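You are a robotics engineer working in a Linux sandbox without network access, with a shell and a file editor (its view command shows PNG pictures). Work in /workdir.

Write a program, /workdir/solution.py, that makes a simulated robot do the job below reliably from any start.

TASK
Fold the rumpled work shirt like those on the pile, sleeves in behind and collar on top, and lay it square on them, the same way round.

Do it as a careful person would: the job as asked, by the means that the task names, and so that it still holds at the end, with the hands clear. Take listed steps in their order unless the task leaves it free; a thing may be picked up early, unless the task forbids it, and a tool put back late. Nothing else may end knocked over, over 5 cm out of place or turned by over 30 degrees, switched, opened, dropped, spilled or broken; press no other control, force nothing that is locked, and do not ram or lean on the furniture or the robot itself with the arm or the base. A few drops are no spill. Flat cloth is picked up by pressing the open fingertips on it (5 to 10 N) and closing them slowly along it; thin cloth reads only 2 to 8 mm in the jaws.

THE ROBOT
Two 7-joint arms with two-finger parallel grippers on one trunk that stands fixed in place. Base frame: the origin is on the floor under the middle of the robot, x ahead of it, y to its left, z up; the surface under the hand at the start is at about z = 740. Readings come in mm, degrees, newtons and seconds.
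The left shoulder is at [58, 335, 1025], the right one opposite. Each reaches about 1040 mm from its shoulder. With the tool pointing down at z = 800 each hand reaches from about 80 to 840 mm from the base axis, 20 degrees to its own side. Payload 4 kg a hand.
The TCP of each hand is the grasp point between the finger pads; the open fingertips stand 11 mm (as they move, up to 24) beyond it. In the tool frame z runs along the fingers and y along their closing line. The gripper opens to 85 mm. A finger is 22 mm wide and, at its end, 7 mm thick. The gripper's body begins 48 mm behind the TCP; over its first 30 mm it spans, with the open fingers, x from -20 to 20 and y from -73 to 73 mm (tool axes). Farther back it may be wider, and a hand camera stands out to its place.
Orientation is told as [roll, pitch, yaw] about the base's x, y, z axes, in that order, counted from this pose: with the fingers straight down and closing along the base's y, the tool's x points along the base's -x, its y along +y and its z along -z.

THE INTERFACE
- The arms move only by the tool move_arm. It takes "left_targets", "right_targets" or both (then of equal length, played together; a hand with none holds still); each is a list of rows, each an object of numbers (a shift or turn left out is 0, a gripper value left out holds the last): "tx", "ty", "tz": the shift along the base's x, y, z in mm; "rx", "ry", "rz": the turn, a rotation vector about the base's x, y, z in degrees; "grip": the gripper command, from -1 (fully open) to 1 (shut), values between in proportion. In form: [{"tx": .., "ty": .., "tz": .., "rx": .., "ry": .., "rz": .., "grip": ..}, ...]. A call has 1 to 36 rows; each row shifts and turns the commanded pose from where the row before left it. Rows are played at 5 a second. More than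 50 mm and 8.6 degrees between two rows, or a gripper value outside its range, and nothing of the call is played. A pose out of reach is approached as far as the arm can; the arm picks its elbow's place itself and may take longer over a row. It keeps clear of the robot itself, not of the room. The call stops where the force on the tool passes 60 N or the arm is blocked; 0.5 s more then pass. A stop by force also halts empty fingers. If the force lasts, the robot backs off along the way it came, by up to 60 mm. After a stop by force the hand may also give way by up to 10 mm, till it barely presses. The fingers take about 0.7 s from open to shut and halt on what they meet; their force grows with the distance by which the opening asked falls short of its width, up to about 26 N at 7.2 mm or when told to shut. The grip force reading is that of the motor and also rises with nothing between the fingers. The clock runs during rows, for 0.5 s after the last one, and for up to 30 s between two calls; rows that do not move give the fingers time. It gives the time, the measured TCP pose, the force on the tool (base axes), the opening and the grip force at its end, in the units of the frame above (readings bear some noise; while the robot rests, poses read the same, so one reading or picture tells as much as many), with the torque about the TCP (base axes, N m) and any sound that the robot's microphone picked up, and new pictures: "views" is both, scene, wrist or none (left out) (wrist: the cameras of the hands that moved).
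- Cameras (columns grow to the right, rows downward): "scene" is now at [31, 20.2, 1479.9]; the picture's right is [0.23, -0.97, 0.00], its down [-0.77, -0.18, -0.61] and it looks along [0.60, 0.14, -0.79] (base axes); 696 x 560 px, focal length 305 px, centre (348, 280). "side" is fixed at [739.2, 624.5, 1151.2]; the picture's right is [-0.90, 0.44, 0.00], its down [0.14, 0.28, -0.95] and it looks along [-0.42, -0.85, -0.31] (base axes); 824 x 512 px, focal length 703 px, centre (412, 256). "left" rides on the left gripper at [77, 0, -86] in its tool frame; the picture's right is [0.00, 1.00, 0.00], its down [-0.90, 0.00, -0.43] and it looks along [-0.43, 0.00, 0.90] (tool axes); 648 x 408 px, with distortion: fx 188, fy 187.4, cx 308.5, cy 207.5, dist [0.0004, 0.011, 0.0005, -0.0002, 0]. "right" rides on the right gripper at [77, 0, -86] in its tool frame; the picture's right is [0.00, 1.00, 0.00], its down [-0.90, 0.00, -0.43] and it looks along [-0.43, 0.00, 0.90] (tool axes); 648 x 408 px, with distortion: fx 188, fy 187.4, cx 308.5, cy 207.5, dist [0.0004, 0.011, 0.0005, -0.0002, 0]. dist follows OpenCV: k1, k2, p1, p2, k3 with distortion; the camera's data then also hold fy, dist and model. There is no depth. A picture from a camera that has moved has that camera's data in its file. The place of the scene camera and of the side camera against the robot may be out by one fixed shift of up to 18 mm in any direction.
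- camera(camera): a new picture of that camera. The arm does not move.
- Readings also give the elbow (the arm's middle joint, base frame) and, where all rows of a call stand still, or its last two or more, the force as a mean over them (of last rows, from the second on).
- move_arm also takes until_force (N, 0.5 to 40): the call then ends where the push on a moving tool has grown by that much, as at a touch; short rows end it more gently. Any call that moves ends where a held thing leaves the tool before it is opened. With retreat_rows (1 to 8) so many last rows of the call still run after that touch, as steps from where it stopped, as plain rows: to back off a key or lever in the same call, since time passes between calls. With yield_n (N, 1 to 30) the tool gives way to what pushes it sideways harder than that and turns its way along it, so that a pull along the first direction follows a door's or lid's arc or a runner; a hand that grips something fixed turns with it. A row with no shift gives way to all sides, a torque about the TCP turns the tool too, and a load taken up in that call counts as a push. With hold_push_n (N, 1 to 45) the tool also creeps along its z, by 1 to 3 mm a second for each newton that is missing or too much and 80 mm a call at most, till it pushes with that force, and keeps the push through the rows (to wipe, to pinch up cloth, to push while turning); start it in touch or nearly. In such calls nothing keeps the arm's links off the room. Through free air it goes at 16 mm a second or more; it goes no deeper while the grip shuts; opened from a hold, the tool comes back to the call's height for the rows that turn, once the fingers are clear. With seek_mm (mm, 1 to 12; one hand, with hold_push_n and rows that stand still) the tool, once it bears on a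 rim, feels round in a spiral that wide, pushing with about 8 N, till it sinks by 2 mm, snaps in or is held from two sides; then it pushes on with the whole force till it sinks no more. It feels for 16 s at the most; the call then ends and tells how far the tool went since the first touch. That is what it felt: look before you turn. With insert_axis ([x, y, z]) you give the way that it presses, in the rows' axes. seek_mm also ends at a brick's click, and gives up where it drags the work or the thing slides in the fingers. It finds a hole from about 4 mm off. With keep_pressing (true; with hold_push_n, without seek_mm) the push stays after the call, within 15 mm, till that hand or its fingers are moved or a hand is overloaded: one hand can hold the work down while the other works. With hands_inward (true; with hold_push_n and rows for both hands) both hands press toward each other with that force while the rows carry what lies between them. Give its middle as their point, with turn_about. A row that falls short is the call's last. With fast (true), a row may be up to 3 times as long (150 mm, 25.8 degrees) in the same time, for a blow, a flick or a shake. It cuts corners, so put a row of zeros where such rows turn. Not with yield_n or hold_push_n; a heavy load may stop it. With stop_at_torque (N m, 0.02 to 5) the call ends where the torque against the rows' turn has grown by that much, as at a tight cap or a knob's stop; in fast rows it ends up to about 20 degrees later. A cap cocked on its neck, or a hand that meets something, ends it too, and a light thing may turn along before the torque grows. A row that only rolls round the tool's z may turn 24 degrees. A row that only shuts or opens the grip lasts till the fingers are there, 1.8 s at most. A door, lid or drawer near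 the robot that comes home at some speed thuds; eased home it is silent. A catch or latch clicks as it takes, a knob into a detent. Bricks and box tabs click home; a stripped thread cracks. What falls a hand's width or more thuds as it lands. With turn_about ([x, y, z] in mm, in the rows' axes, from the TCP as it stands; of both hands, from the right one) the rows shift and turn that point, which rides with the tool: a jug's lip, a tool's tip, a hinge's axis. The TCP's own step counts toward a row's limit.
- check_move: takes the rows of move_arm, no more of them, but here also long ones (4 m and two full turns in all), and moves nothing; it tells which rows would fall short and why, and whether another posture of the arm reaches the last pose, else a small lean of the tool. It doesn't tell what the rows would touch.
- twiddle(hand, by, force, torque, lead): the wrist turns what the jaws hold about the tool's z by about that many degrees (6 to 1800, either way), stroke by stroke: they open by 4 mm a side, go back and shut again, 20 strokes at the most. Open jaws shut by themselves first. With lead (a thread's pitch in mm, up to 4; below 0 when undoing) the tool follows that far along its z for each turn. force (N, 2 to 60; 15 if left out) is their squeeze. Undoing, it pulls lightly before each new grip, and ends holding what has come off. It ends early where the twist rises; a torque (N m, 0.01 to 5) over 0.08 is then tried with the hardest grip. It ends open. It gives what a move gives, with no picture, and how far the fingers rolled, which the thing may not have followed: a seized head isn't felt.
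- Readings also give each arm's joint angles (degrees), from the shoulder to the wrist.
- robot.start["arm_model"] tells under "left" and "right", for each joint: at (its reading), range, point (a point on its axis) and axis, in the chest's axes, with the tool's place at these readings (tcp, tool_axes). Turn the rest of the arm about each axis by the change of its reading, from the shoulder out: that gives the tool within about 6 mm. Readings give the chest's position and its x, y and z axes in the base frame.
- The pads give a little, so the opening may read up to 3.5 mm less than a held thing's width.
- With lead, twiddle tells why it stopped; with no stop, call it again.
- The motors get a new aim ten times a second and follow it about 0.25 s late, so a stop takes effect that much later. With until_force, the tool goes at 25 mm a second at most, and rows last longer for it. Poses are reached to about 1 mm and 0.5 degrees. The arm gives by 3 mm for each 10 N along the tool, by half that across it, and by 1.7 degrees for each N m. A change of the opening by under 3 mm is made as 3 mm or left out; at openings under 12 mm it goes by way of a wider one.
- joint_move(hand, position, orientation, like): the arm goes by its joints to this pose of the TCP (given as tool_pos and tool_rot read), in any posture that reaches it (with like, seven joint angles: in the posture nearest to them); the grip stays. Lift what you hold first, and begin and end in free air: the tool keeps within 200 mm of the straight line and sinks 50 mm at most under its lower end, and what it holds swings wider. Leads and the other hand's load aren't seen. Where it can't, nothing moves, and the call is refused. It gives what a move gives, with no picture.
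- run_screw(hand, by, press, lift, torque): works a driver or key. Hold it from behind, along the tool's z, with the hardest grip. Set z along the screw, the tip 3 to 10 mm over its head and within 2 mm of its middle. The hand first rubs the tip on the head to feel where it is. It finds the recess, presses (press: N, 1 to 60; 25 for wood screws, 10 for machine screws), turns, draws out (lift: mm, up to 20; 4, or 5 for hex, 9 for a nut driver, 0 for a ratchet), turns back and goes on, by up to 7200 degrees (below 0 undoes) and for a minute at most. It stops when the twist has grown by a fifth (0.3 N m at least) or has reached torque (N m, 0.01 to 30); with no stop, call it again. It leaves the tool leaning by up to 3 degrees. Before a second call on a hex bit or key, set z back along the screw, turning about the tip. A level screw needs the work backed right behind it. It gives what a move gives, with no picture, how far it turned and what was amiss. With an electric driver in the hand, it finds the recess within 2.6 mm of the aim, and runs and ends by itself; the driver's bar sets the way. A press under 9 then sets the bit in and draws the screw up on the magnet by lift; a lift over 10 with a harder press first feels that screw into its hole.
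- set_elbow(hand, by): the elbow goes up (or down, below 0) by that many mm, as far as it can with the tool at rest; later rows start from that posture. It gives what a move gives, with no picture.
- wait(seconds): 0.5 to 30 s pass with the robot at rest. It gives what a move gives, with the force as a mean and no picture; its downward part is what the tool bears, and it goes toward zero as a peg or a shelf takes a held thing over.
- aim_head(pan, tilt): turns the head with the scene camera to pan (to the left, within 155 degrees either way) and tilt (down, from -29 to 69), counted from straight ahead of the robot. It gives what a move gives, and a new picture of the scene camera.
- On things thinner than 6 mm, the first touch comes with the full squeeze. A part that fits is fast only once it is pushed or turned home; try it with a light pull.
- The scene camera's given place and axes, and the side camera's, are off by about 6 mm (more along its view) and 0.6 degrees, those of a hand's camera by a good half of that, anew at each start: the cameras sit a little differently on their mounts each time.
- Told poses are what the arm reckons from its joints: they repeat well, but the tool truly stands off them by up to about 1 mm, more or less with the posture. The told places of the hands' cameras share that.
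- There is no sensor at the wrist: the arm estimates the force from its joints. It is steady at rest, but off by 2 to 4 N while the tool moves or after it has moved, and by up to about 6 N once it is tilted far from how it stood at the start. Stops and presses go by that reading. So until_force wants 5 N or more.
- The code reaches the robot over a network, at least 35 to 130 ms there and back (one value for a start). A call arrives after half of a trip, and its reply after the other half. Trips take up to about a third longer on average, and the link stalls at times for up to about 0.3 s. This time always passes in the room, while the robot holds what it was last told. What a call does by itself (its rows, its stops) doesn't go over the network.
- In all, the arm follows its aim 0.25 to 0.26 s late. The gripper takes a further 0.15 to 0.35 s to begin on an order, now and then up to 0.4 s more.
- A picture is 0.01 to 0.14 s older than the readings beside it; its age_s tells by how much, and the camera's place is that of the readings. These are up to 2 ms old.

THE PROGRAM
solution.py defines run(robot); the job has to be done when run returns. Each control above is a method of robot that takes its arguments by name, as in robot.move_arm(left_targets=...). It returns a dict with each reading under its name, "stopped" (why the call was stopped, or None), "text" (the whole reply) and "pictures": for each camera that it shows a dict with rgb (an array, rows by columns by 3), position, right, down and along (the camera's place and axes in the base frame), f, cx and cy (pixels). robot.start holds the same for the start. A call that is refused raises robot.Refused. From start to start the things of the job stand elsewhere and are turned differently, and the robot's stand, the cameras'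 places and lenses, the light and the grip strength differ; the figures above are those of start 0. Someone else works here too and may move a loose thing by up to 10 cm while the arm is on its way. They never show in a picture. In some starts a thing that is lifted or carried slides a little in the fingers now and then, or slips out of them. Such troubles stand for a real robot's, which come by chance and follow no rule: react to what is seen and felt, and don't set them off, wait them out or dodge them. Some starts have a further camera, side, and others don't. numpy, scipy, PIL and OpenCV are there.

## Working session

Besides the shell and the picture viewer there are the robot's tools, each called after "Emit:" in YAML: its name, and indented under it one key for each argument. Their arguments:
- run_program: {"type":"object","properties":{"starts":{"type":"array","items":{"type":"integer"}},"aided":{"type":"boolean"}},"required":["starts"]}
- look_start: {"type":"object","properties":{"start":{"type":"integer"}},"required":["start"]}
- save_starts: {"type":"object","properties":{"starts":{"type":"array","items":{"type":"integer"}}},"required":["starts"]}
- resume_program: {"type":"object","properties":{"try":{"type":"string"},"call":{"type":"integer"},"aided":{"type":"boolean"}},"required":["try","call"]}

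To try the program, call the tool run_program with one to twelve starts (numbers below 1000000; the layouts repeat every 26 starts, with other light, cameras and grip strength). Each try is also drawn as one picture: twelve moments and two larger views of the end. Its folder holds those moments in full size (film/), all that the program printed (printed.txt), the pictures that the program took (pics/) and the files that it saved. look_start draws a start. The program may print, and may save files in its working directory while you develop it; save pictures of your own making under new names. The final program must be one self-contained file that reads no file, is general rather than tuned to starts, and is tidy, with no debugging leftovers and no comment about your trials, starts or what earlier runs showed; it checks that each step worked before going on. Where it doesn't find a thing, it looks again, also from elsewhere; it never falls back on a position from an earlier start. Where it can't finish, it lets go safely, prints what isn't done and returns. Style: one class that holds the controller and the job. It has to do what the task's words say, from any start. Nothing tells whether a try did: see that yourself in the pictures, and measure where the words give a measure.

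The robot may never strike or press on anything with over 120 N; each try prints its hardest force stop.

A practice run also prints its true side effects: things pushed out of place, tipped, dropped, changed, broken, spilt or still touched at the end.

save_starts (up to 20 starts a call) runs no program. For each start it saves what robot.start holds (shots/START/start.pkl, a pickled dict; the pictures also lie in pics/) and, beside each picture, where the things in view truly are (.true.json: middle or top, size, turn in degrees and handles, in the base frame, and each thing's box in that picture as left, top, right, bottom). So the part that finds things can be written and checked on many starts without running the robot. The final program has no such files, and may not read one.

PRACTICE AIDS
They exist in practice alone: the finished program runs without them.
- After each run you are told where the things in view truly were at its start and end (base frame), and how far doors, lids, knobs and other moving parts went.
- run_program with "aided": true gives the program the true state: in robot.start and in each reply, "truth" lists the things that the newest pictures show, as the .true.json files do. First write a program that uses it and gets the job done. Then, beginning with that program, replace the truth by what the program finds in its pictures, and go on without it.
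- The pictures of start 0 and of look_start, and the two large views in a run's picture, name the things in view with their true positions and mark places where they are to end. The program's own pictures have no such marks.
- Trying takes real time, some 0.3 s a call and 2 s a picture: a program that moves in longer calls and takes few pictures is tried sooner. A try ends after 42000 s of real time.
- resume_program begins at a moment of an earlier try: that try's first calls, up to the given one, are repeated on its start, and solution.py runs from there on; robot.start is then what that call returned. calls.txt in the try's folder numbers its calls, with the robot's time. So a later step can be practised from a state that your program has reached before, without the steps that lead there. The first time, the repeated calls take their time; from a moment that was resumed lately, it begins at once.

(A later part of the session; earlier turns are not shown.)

View /workdir/view/s.png

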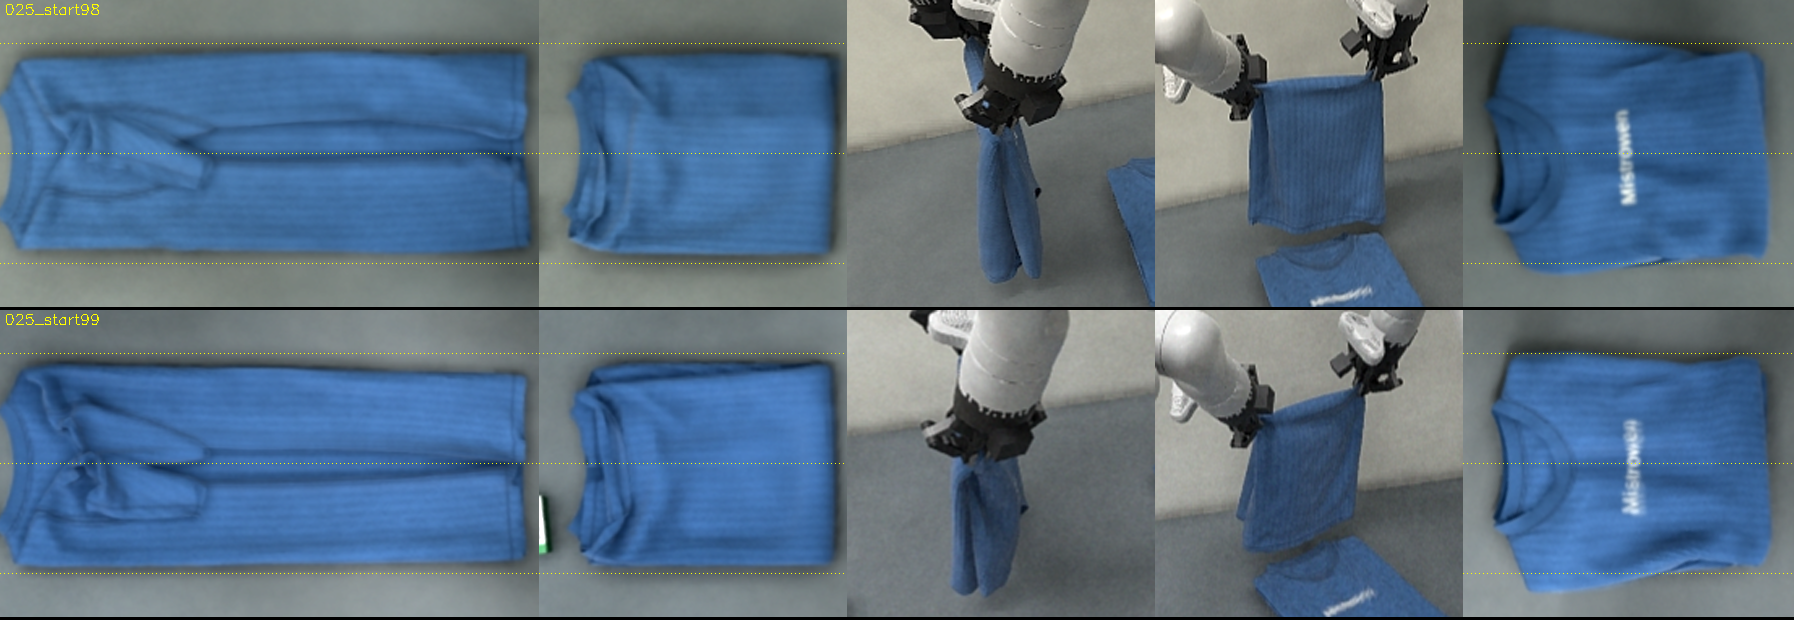

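View /workdir/runs/025_start98/film.png

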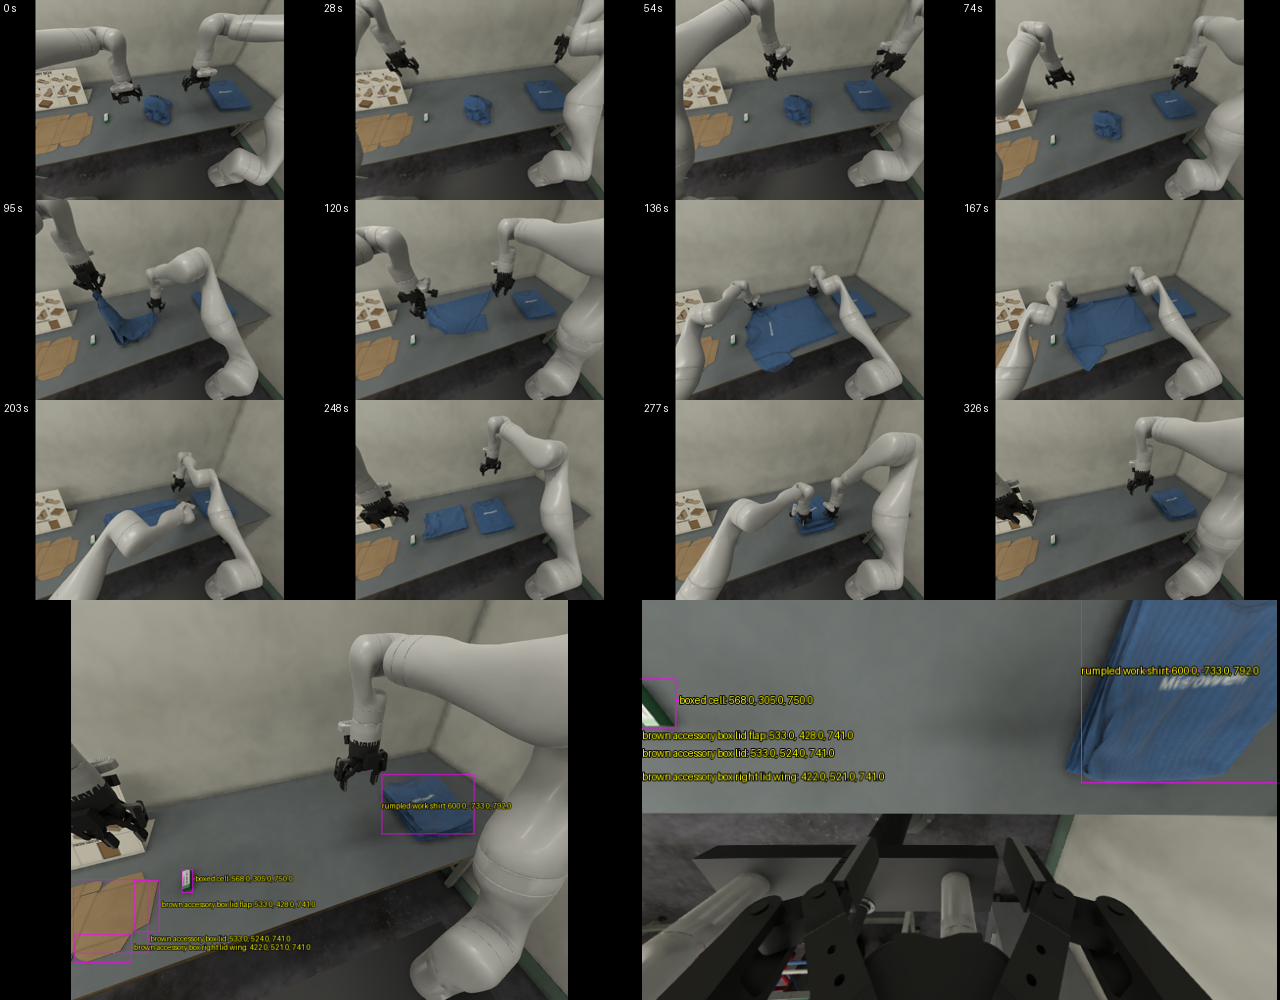

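```bash
cd /workdir; wc -l src/base.py; ls dev runs | head -100
```

```text
1195 src/base.py
dev:
__pycache__
base_013.py
base_015.py
base_016.py
base_020.py
base_021.py
base_022.py
base_023.py
base_024.py
base_025.py
build.py
diags.py
dry.py
ed.py
exp007.py
folds.py
geo.py
hangs.py
heaps.py
hems.py
kin.py
last.py
lays.py
lg.py
lib.py
loadview.py
maps.py
mock.py
mock2.py
montage.py
pics.py
pilemeas.py
push.sh
pushtest.py
scenetop.py
sides.py
sol_full.py
stages.py
stk.py
sum.sh
tws.py
vis.py
wrapper.py
zoom.py

runs:
003_start0
004_start0
004_start1
004_start10
004_start14
004_start16
004_start2
004_start22
004_start3
004_start4
004_start5
004_start6
004_start7
005_start0
005_start14
005_start15
005_start17
005_start23
005_start9
006_start0
006_start11
006_start13
006_start15
006_start17
006_start7
007_start0
007_start13
007_start15
007_start17
007_start7
007_start9
008_start7
009_start22
009_start24
009_start4
010_start24
010_start4
011_start1
011_start10
011_start12
011_start18
011_start19
011_start2
011_start20
011_start21
011_start22
011_start3
011_start6
011_start8
012_start11
012_start18
012_start22
012_start5
```

```bash
cd /workdir; sed -n 1,420p src/base.py
```

```text
"""Spread out a rumpled T-shirt, fold it like those on the pile and lay it on them."""
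import re

import cv2
import numpy as np
from scipy.optimize import minimize
from scipy.spatial.transform import Rotation

HANDS = ("left", "right")
SHOULDER = {"left": np.array([58.0, 335.0, 1025.0]), "right": np.array([58.0, -335.0, 1025.0])}
UPPER_ARM, FOREARM, WRIST_TO_TIPS, TCP_TO_TIPS, CAMERA_OUT = 421.0, 314.0, 332.0, 22.0, 77.0
TABLE, TABLE_DEPTH, PILE_TOP = 740.0, 720.0, 779.0
UP = np.array([0.0, 0.0, 1.0])
LEANS = np.radians(np.arange(-40, 121))

# Top view of the table: rows run toward the robot, columns to its right.
CELL, X_MAX, Y_MAX = 2.0, 1140.0, 1100.0
MAP_X, MAP_Y = np.meshgrid(np.arange(X_MAX, 100, -CELL), np.arange(Y_MAX, -Y_MAX, -CELL), indexing="ij")

# Half outlines in mm (across, toward the collar): the shirt from its hem, a folded one from its middle.
SHIRT = np.array([(0, 0), (240, 0), (240, 400), (292, 395), (365, 525), (207, 600), (88, 645), (75, 660),
                  (40, 644), (0, 640)], float)
FOLDED = np.array([(0, -179), (115, -176), (134, -165), (138, 140), (88, 165), (75, 180), (40, 166), (0, 163)], float)
FOLD, FOLDED_LENGTH = 140.0, 368.0  # half the width of a folded shirt, and its length
SIDE_FOLD = np.array([133.0, 129.0])  # the sides are folded deeper at shoulder and hem, as they open when hung
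GROWTH = 19.0  # a folded shirt gets this much longer by being hung from its fold
PRINT = np.array([0.0, 4.0])  # where the print lies on a folded shirt
TOLERANCE = 25.0
SHOULDER_HOLD = np.array([262.0, 574.0])  # where the sleeve's upper edge is in line with the side seam
HEAP_PINCH = {"width": 56.0, "scoop": 8.0, "descent": (170, 80, 50, 25, 10)}
RIGHT, LEFT, NEAR = 1e5 * np.array([(-0.2, -1.0), (-0.2, 1.0), (-1.0, 0.4)])  # points far off that way
ATTEMPTS, MOST_LAYS = 4, 24

BLUE = 0.33  # cloth is at least this much bluer than the table
ONE_LAYER, TWO_LAYERS, ALL_LAYERS = 1.1, 2.0, 5.0  # the least that the jaws read with so much cloth in them
NEAREST_HANG = 240.0  # hanging cloth stays this far ahead of the robot's middle


class Setback(Exception):
    """A step did not work out."""


class Slip(Setback):
    """A hand that should hold cloth is empty."""


def unit(v):
    return np.asarray(v, float) / (np.linalg.norm(v) + 1e-9)


def heading(v):
    return float(np.degrees(np.arctan2(v[1], v[0])))


def toward(degrees):
    return np.array([np.cos(np.radians(degrees)), np.sin(np.radians(degrees))])


def wrap(degrees, period=360.0):
    return (degrees + period / 2) % period - period / 2


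def above(xy, height):
    return np.array([xy[0], xy[1], TABLE + height])


def whole(half):
    """The closed outline that has this right half."""
    return np.vstack([half, half[-2::-1] * [-1, 1]])


def sample(line, step=10.0):
    """Evenly spaced points of a counter-clockwise line, and their outward normals."""
    points, normals = [], []
    for a, b in zip(line[:-1], line[1:]):
        count = max(1, int(round(np.linalg.norm(b - a) / step)))
        points += [a + (b - a) * (i + 0.5) / count for i in range(count)]
        normals += [unit([b[1] - a[1], a[0] - b[0]])] * count
    return np.array(points), np.array(normals)


def to_cell(xy):
    xy = np.asarray(xy, float)
    return np.stack([Y_MAX - xy[..., 1], X_MAX - xy[..., 0]], -1) / CELL


def to_xy(cell):
    cell = np.asarray(cell, float)
    return np.stack([X_MAX - cell[..., 1] * CELL, Y_MAX - cell[..., 0] * CELL], -1)


def region(polygon, grow=0.0):
    """The map cells inside a polygon, or within `grow` mm of it."""
    mask = np.zeros(MAP_X.shape, np.uint8)
    corners = [np.round(to_cell(polygon)).astype(np.int32)]
    cv2.fillPoly(mask, corners, 1)
    if grow:
        cv2.polylines(mask, corners, True, 1, int(2 * grow / CELL))
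    return mask > 0


def outlines(mask, least_area):
    """The outer outlines of a mask's patches in the base frame, largest first."""
    mask = cv2.morphologyEx(mask.astype(np.uint8), cv2.MORPH_OPEN, np.ones((3, 3), np.uint8))
    found = cv2.findContours(mask, cv2.RETR_EXTERNAL, cv2.CHAIN_APPROX_NONE)[0]
    found = sorted(found, key=cv2.contourArea, reverse=True)
    return [to_xy(c[:, 0]) for c in found if cv2.contourArea(c) * CELL ** 2 >= least_area]


def centre(outline):
    moments = cv2.moments(np.float32(outline))
    return np.array([moments["m10"], moments["m01"]]) / moments["m00"]


def depth_map(outline):
    """For each map cell, how far it lies inside the outline (negative outside)."""
    inside = region(outline).astype(np.uint8)
    return CELL * (cv2.distanceTransform(inside, cv2.DIST_L2, 5) - cv2.distanceTransform(1 - inside, cv2.DIST_L2, 5))


def lookup(image, xy):
    cells = to_cell(xy).astype(np.float32).reshape(-1, np.shape(xy)[-2], 2)
    values = cv2.remap(image, cells, None, cv2.INTER_LINEAR, borderMode=cv2.BORDER_REPLICATE)
    return values.reshape(np.shape(xy)[:-1])


def place(pose, points):
    """Pattern points on the table; a pose is (x, y, heading of the collar)."""
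    along = toward(pose[2])
    return np.asarray(pose[:2]) + np.asarray(points, float) @ np.array([[along[1], -along[0]], along])


def unplace(pose, points):
    along = toward(pose[2])
    return (np.asarray(points, float) - pose[:2]) @ np.array([[along[1], -along[0]], along]).T


def misfit(depth, inner, outer, cap):
    """How badly points 6 mm inside and outside a pattern's edge agree with a depth map."""
    error = (np.abs(lookup(depth, inner) - 6) + np.abs(lookup(depth, outer) + 6)) / 2
    return np.minimum(error, cap).mean(-1)


def refine(depth, edge, pose, cap=15.0):
    """The pose near the given one at which a pattern's edge fits best, and its misfit."""
    inner, outer = edge[0] - 6 * edge[1], edge[0] + 6 * edge[1]
    middle = edge[0].mean(0)
    start = np.append(place(pose, middle), pose[2])
    best = minimize(lambda p: misfit(depth, place(p, inner - middle), place(p, outer - middle), cap), start,
                    method="Nelder-Mead", options={"initial_simplex": start + np.vstack([np.zeros(3), np.diag([8, 8, 3])]),
                                                   "xatol": 0.2, "fatol": 0.01})
    return np.append(place(best.x, -middle), best.x[2]), float(best.fun)


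def search(depth, outline, edge, anchor, headings):
    """The best pose of a pattern's edge with its anchor point somewhere on the outline."""
    spots = outline[::5, None]
    tried = []
    for angle in headings:
        inner, outer = (place((0, 0, angle), edge[0] + side * edge[1] - anchor) for side in (-6, 6))
        cost = misfit(depth, spots + inner, spots + outer, 80.0)
        tried.append((cost.min(), angle, spots[cost.argmin(), 0] - place((0, 0, angle), anchor)))
    tried.sort(key=lambda entry: entry[0])
    return min((refine(depth, edge, (*origin, angle), 80.0) for _, angle, origin in tried[:4]), key=lambda fit: fit[1])


def project(picture, points):
    """Pixel places of base-frame points, and whether each lies well in front of the camera."""
    rays = (points - picture["position"]).astype(np.float32)
    ahead = rays @ np.float32(picture["along"])
    seen = ahead > 0.45 * np.linalg.norm(rays, axis=-1)
    ahead = np.maximum(ahead, 1.0)
    x, y = rays @ np.float32(picture["right"]) / ahead, rays @ np.float32(picture["down"]) / ahead
    x, y = np.clip(x, -3, 3), np.clip(y, -3, 3)
    k1, k2, p1, p2, k3 = picture.get("dist", np.zeros(5))
    r2 = x * x + y * y
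    radial = 1 + r2 * (k1 + r2 * (k2 + r2 * k3))
    u = picture["cx"] + picture["f"] * (x * radial + 2 * p1 * x * y + p2 * (r2 + 2 * x * x))
    v = picture["cy"] + picture.get("fy", picture["f"]) * (y * radial + p1 * (r2 + 2 * y * y) + 2 * p2 * x * y)
    return u.astype(np.float32), v.astype(np.float32), seen


def table_tint(tints):
    """The typical value among those near to grey, which is the table in this camera's colour cast."""
    tint = 0.05
    for reach in (0.3, 0.2):
        near = tints[np.abs(tints - tint) < reach]
        tint = np.median(near) if len(near) else tint
    return tint


def top_view(pictures, height):
    """Hand-camera pictures merged on a level plane: colours, and how much bluer than the table they are."""
    points = np.dstack([MAP_X, MAP_Y, np.full_like(MAP_X, height)])
    total = np.zeros(MAP_X.shape + (4,), np.float32)
    weights = np.full(MAP_X.shape, 1e-12, np.float32)
    for picture in pictures:
        u, v, seen = project(picture, points)
        clear_rows = picture["cy"] + 0.13 * picture["f"]  # the gripper fills the rows below
        margin = np.minimum(np.minimum(u, picture["rgb"].shape[1] - 1 - u), np.minimum(v, clear_rows - v))
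        nearness = 2e5 / ((points - picture["position"]) ** 2).sum(-1)
        weight = (np.clip(margin / 15, 0, 1) * seen * nearness ** 4).astype(np.float32)
        smooth = cv2.GaussianBlur(picture["rgb"].astype(np.float32), (0, 0), 0.7)
        colours = cv2.remap(smooth, u, v, cv2.INTER_LINEAR)
        blue = np.log((colours[..., 2] + 6) / (colours[..., 0] + 6))
        blue -= table_tint(blue[(weight > 0.004) & (MAP_X > 380) & (MAP_X < 900)])
        total += weight[..., None] * np.dstack([colours, blue])
        weights += weight
    total /= weights[..., None]
    return total[..., :3], total[..., 3]


def least_lean(hand, tip, outward, duck=0.0):
    """The least lean of the fingers toward `outward` (degrees) with which the arm reaches `tip`, or None.

    With `duck` (up to 1) the hand leans more, which keeps its wrist from under the other arm.
    """
    wanted = duck * np.clip((np.linalg.norm((tip - SHOULDER[hand])[:2]) - 400) / 10, 0, 40)
    leans = LEANS[np.argsort(np.abs(LEANS - np.radians(wanted)), kind="stable")]
    fingers = np.column_stack([np.outer(np.sin(leans), outward), -np.cos(leans)])
    wrist = tip - WRIST_TO_TIPS * fingers - SHOULDER[hand]
    reach = np.linalg.norm(wrist, axis=1)
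    level = np.copysign(np.hypot(wrist[:, 0], wrist[:, 1]) + 1e-6, wrist[:, :2] @ (tip - SHOULDER[hand])[:2])
    bend = np.arccos(np.clip((reach ** 2 + FOREARM ** 2 - UPPER_ARM ** 2) / (2 * reach * FOREARM), -1, 1))
    rise = np.arctan2(wrist[:, 2], level) - bend
    forearm = np.column_stack([wrist[:, :2] * (np.cos(rise) / level)[:, None], np.sin(rise)])
    fits = (reach < 718) & (reach > 275) & ((forearm * fingers).sum(1) > -0.25) & (rise - leans > -1.24)
    return float(np.degrees(leans[fits.argmax()])) if fits.any() else None


def leaning(outward, degrees):
    return Rotation.from_rotvec(np.array([outward[1], -outward[0], 0.0]) * degrees, degrees=True)


def attitude(hand, tip, yaw, duck=0.0):
    """The hand's orientation at `tip`: turned by `yaw`, and as upright as its reach allows."""
    offset = tip - SHOULDER[hand]
    outward = unit(offset[:2])
    lean = least_lean(hand, tip, outward, duck)
    if lean is None:
        lean = np.degrees(np.arctan2(np.linalg.norm(offset[:2]), -offset[2]))
    return leaning(outward, lean) * Rotation.from_euler("z", yaw, degrees=True)


def reaching(hand, tip, orientation):
    """The orientation, leaned outward as far as it takes for the arm to reach `tip`."""
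    offset = tip - SHOULDER[hand]
    leaned = (leaning(unit(offset[:2]), lean) * orientation for lean in range(60))
    return next((turn for turn in leaned if np.linalg.norm(offset + WRIST_TO_TIPS * turn.apply(UP)) < 722), orientation)


def yaw_for(hand, xy, closing):
    """Of the two yaws that close the fingers along `closing`, the one with the camera on the outer side."""
    neutral = heading(np.asarray(xy[:2]) - SHOULDER[hand][:2]) + 180
    return neutral + wrap(closing - 90 - neutral, 180)


def opening(width):
    return float(np.clip(1 - width / 42.5, -1, 1))


def retraction(width):
    """How far the fingertips stand back from the fingertip point at this opening."""
    return 55.15 - np.sqrt(57.15 ** 2 - (width / 2 - 5.5) ** 2)


class View:
    """The shirt as seen from above."""

    def __init__(self, colours, blue, outline):
        self.colours, self.blue, self.outline = colours, blue, outline
        self.depth = depth_map(outline)

    def nearest(self, xy):
        return self.outline[np.linalg.norm(self.outline - xy, axis=1).argmin()]

    def farthest(self, direction):
        return self.outline[(self.outline @ direction).argmax()]

    def normal(self, xy):
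        """The way out of the cloth at a point of the outline."""
        ring = np.array([toward(angle) for angle in range(0, 360, 10)])
        return -unit((np.clip(lookup(self.depth, xy + 35 * ring), -4, 4)[:, None] * ring).sum(0))

    def rim(self, xy, give=35.0, inset=13.0):
        """Where and how to pinch the rim nearest to a point: (place, closing heading, its leeway)."""
        point = self.nearest(xy)
        normal = self.normal(point)
        return point - inset * normal, heading(normal), give

    def follow(self, before, pose, guess):
        """The new pose of what lay at `pose` in an earlier view, by its outline."""
        return refine(self.depth, sample(unplace(pose, before.outline[::8])), guess)[0]

    def lettering(self):
        """The places of the white print on the chest."""
        inside = self.depth > 10
        if not inside.any():
            return np.zeros((0, 2))
        red = self.colours[..., 0]
        white = inside & (red > 1.55 * np.median(red[inside])) & (self.blue < 0.6 * np.median(self.blue[inside]))
        return np.column_stack([MAP_X[white], MAP_Y[white]])

    def face_up(self, pose):
        return (np.linalg.norm(self.lettering() - place(pose, (0, 470)), axis=1) < 130).sum() > 40

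    def side(self, sign):
        """Pose and misfit of the shirt's side seam, sleeve and shoulder: +1 right of the collar, -1 left of it."""
        points, normals = sample(np.vstack([(210, 0), SHIRT[1:]]))
        return search(self.depth, self.outline, (points * [sign, 1], normals * [sign, 1]),
                      np.array([240.0 * sign, 300.0]), range(0, 360, 6))

    def bare_hem(self):
        """Pose and misfit of the hem with the side seam that leads from its left corner away from the robot."""
        edge = sample(np.array([(-240, 280), (-240, 0), (230, 0)], float))
        pose, cost = search(self.depth, self.outline, edge, np.array([-240.0, 0.0]), range(-24, 85, 6))
        return pose, cost if self.edges(pose, 30)[1] < 280 else np.inf

    def frame(self, guess, left=120.0):
        """Pose on the line from the hem's middle to the collar, hem corners, neck, and the collar's misfit.

        The shoulder line is matched for `left` mm to the left of the collar's middle.
        """
        points, normals = sample(whole(SHIRT), 6.0)
        top = (points[:, 1] > 500) & (points[:, 0] > -left) & (points[:, 0] < 120)
        collar, cost = min((refine(self.depth, (points[top], normals[top]), np.append(place(guess, shift), guess[2]))
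                            for shift in ((0, 0), (-25, 0), (25, 0), (0, -25))), key=lambda fit: fit[1])
        corners = {sign: self.farthest(place((0, 0, guess[2]), (sign, -1.3))) for sign in (1, -1)}
        hem, neck = (corners[1] + corners[-1]) / 2, place(collar, SHIRT[-1])
        return np.append(hem, heading(neck - hem)), corners, np.append(neck, collar[2]), cost

    def hem_corner(self, pose, sign):
        expected = place(pose, (240 * sign, 0))
        near = self.outline[np.linalg.norm(self.outline - expected, axis=1) < 110]
        return near[(near @ place((0, 0, pose[2]), (0.7 * sign, -1))).argmax()] if len(near) else self.nearest(expected)

    def package(self, guess):
        """The pose of the folded shirt: in the middle of its fold, heading between its sides."""
        fold = self.ends(guess, 0)[0]
        middles = [place(guess, (self.edges(guess, fold + along).mean(), fold + along)) for along in range(40, 261, 20)]
        direction = np.polyfit(np.arange(len(middles)), middles, 1)[0]
        pose = np.append(np.mean(middles, axis=0), heading(direction))
        return np.append(place(pose, (0, np.mean([self.ends(pose, across)[0] for across in (-90, 0, 90)]))), pose[2])

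    def length(self, pose):
        """From the fold of the folded shirt to the tips of its collar."""
        return max(self.ends(pose, across)[1] for across in range(-90, 91, 15))

    def edges(self, pose, along):
        """The outline's left and right end, across the shirt, at this distance from the hem."""
        points = unplace(pose, self.outline)
        across = points[np.abs(points[:, 1] - along) < 6, 0]
        return np.array([across.min(), across.max()]) if len(across) else np.zeros(2)

    def excess(self, pose, sign):
        """How far the fold of the right (+1) or left (-1) side lies outside its place, at the shoulder and the hem."""
        edges = np.array([[self.edges(pose, along) for along in stations] for stations in ((400, 460, 520), (60, 130, 200))])
        return sign * edges[..., int(sign > 0)].mean(1) - SIDE_FOLD

    def ends(self, pose, across):
        """The outline's lower and upper end, along the shirt, at this distance from its middle line."""
        points = unplace(pose, self.outline)
        along = points[np.abs(points[:, 0] - across) < 6, 1]
        return np.array([along.min(), along.max()]) if len(along) else np.zeros(2)

    def creases(self, pose, across, along):
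        """The share of a panel of the shirt that shows the dark lines of creases."""
        panel = region(place(pose, [(across[i], along[j]) for i, j in ((0, 0), (1, 0), (1, 1), (0, 1))]))
        shade = cv2.GaussianBlur(np.log(self.colours[..., 2] + 6), (0, 0), 1.5)
        dark = cv2.morphologyEx(shade, cv2.MORPH_BLACKHAT, np.ones((11, 11), np.uint8)) > 0.07
        return float(dark[panel & (self.depth > 12)].sum() / panel.sum())


class ShirtFolder:
    def __init__(self, robot):
        self.robot = robot
        self.state = dict(robot.start)
        self.yaw = {hand: 180.0 for hand in HANDS}
        self.duck = {hand: 0.0 for hand in HANDS}
        self.holding = set()
        self.edge = 230.0
        self.middle, self.room, self.left_end = 0.0, 760.0, 380.0
        self.pile = self.pile_home = None
        self.lays, self.on_pile, self.strict = 0, False, True
        self.turn_back = np.array([181.0, 167.0])  # how far shoulder and hem go back for the far fold
        self.turn_over = np.array([324.0, 280.0])  # added to the place of each hold, where it lands in the near fold
        self.bias = {hand: np.zeros(3) for hand in HANDS}

    # ---- moving ----

    def call(self, control, **arguments):
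        reply = getattr(self.robot, control)(**arguments)
        self.state.update(reply)
        for hand, picture in (reply.get("pictures") or {}).items():
            if hand in HANDS:
                picture["position"] = picture["position"] - self.orientation(hand).apply(self.bias[hand])
        return reply

    def orientation(self, hand):
        return Rotation.from_euler("xyz", self.state[hand + "_tool_rot"], degrees=True)

    def tip(self, hand):
        return np.array(self.state[hand + "_tool_pos"]) - TCP_TO_TIPS * self.orientation(hand).apply(UP)

    def swivel(self, hand):
        """By how many degrees the elbow stands turned from its highest place; positive is away from the other arm."""
        wrist = self.tip(hand) + WRIST_TO_TIPS * self.orientation(hand).apply(UP) - SHOULDER[hand]
        elbow = self.state[hand + "_elbow"] - SHOULDER[hand]
        sideways = unit(np.cross(UP, wrist))
        turn = np.degrees(np.arctan2(elbow @ sideways, elbow @ np.cross(unit(wrist), sideways)))
        return float(turn if hand == "left" else -turn)

    def play(self, poses, fast=False, views="none", resumed=0):
        """Take the hands through equally long lists of (fingertip point, orientation, grip or None)."""
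        most_mm, most_degrees = (100.0, 20.0) if fast else (49.5, 8.5)
        steps, stages = {hand: [] for hand in poses}, []
        last = {hand: (np.array(self.state[hand + "_tool_pos"]), self.orientation(hand)) for hand in poses}
        for number, stage in enumerate(zip(*poses.values())):
            changes = {}
            for hand, (tip, orientation, grip) in zip(poses, stage):
```

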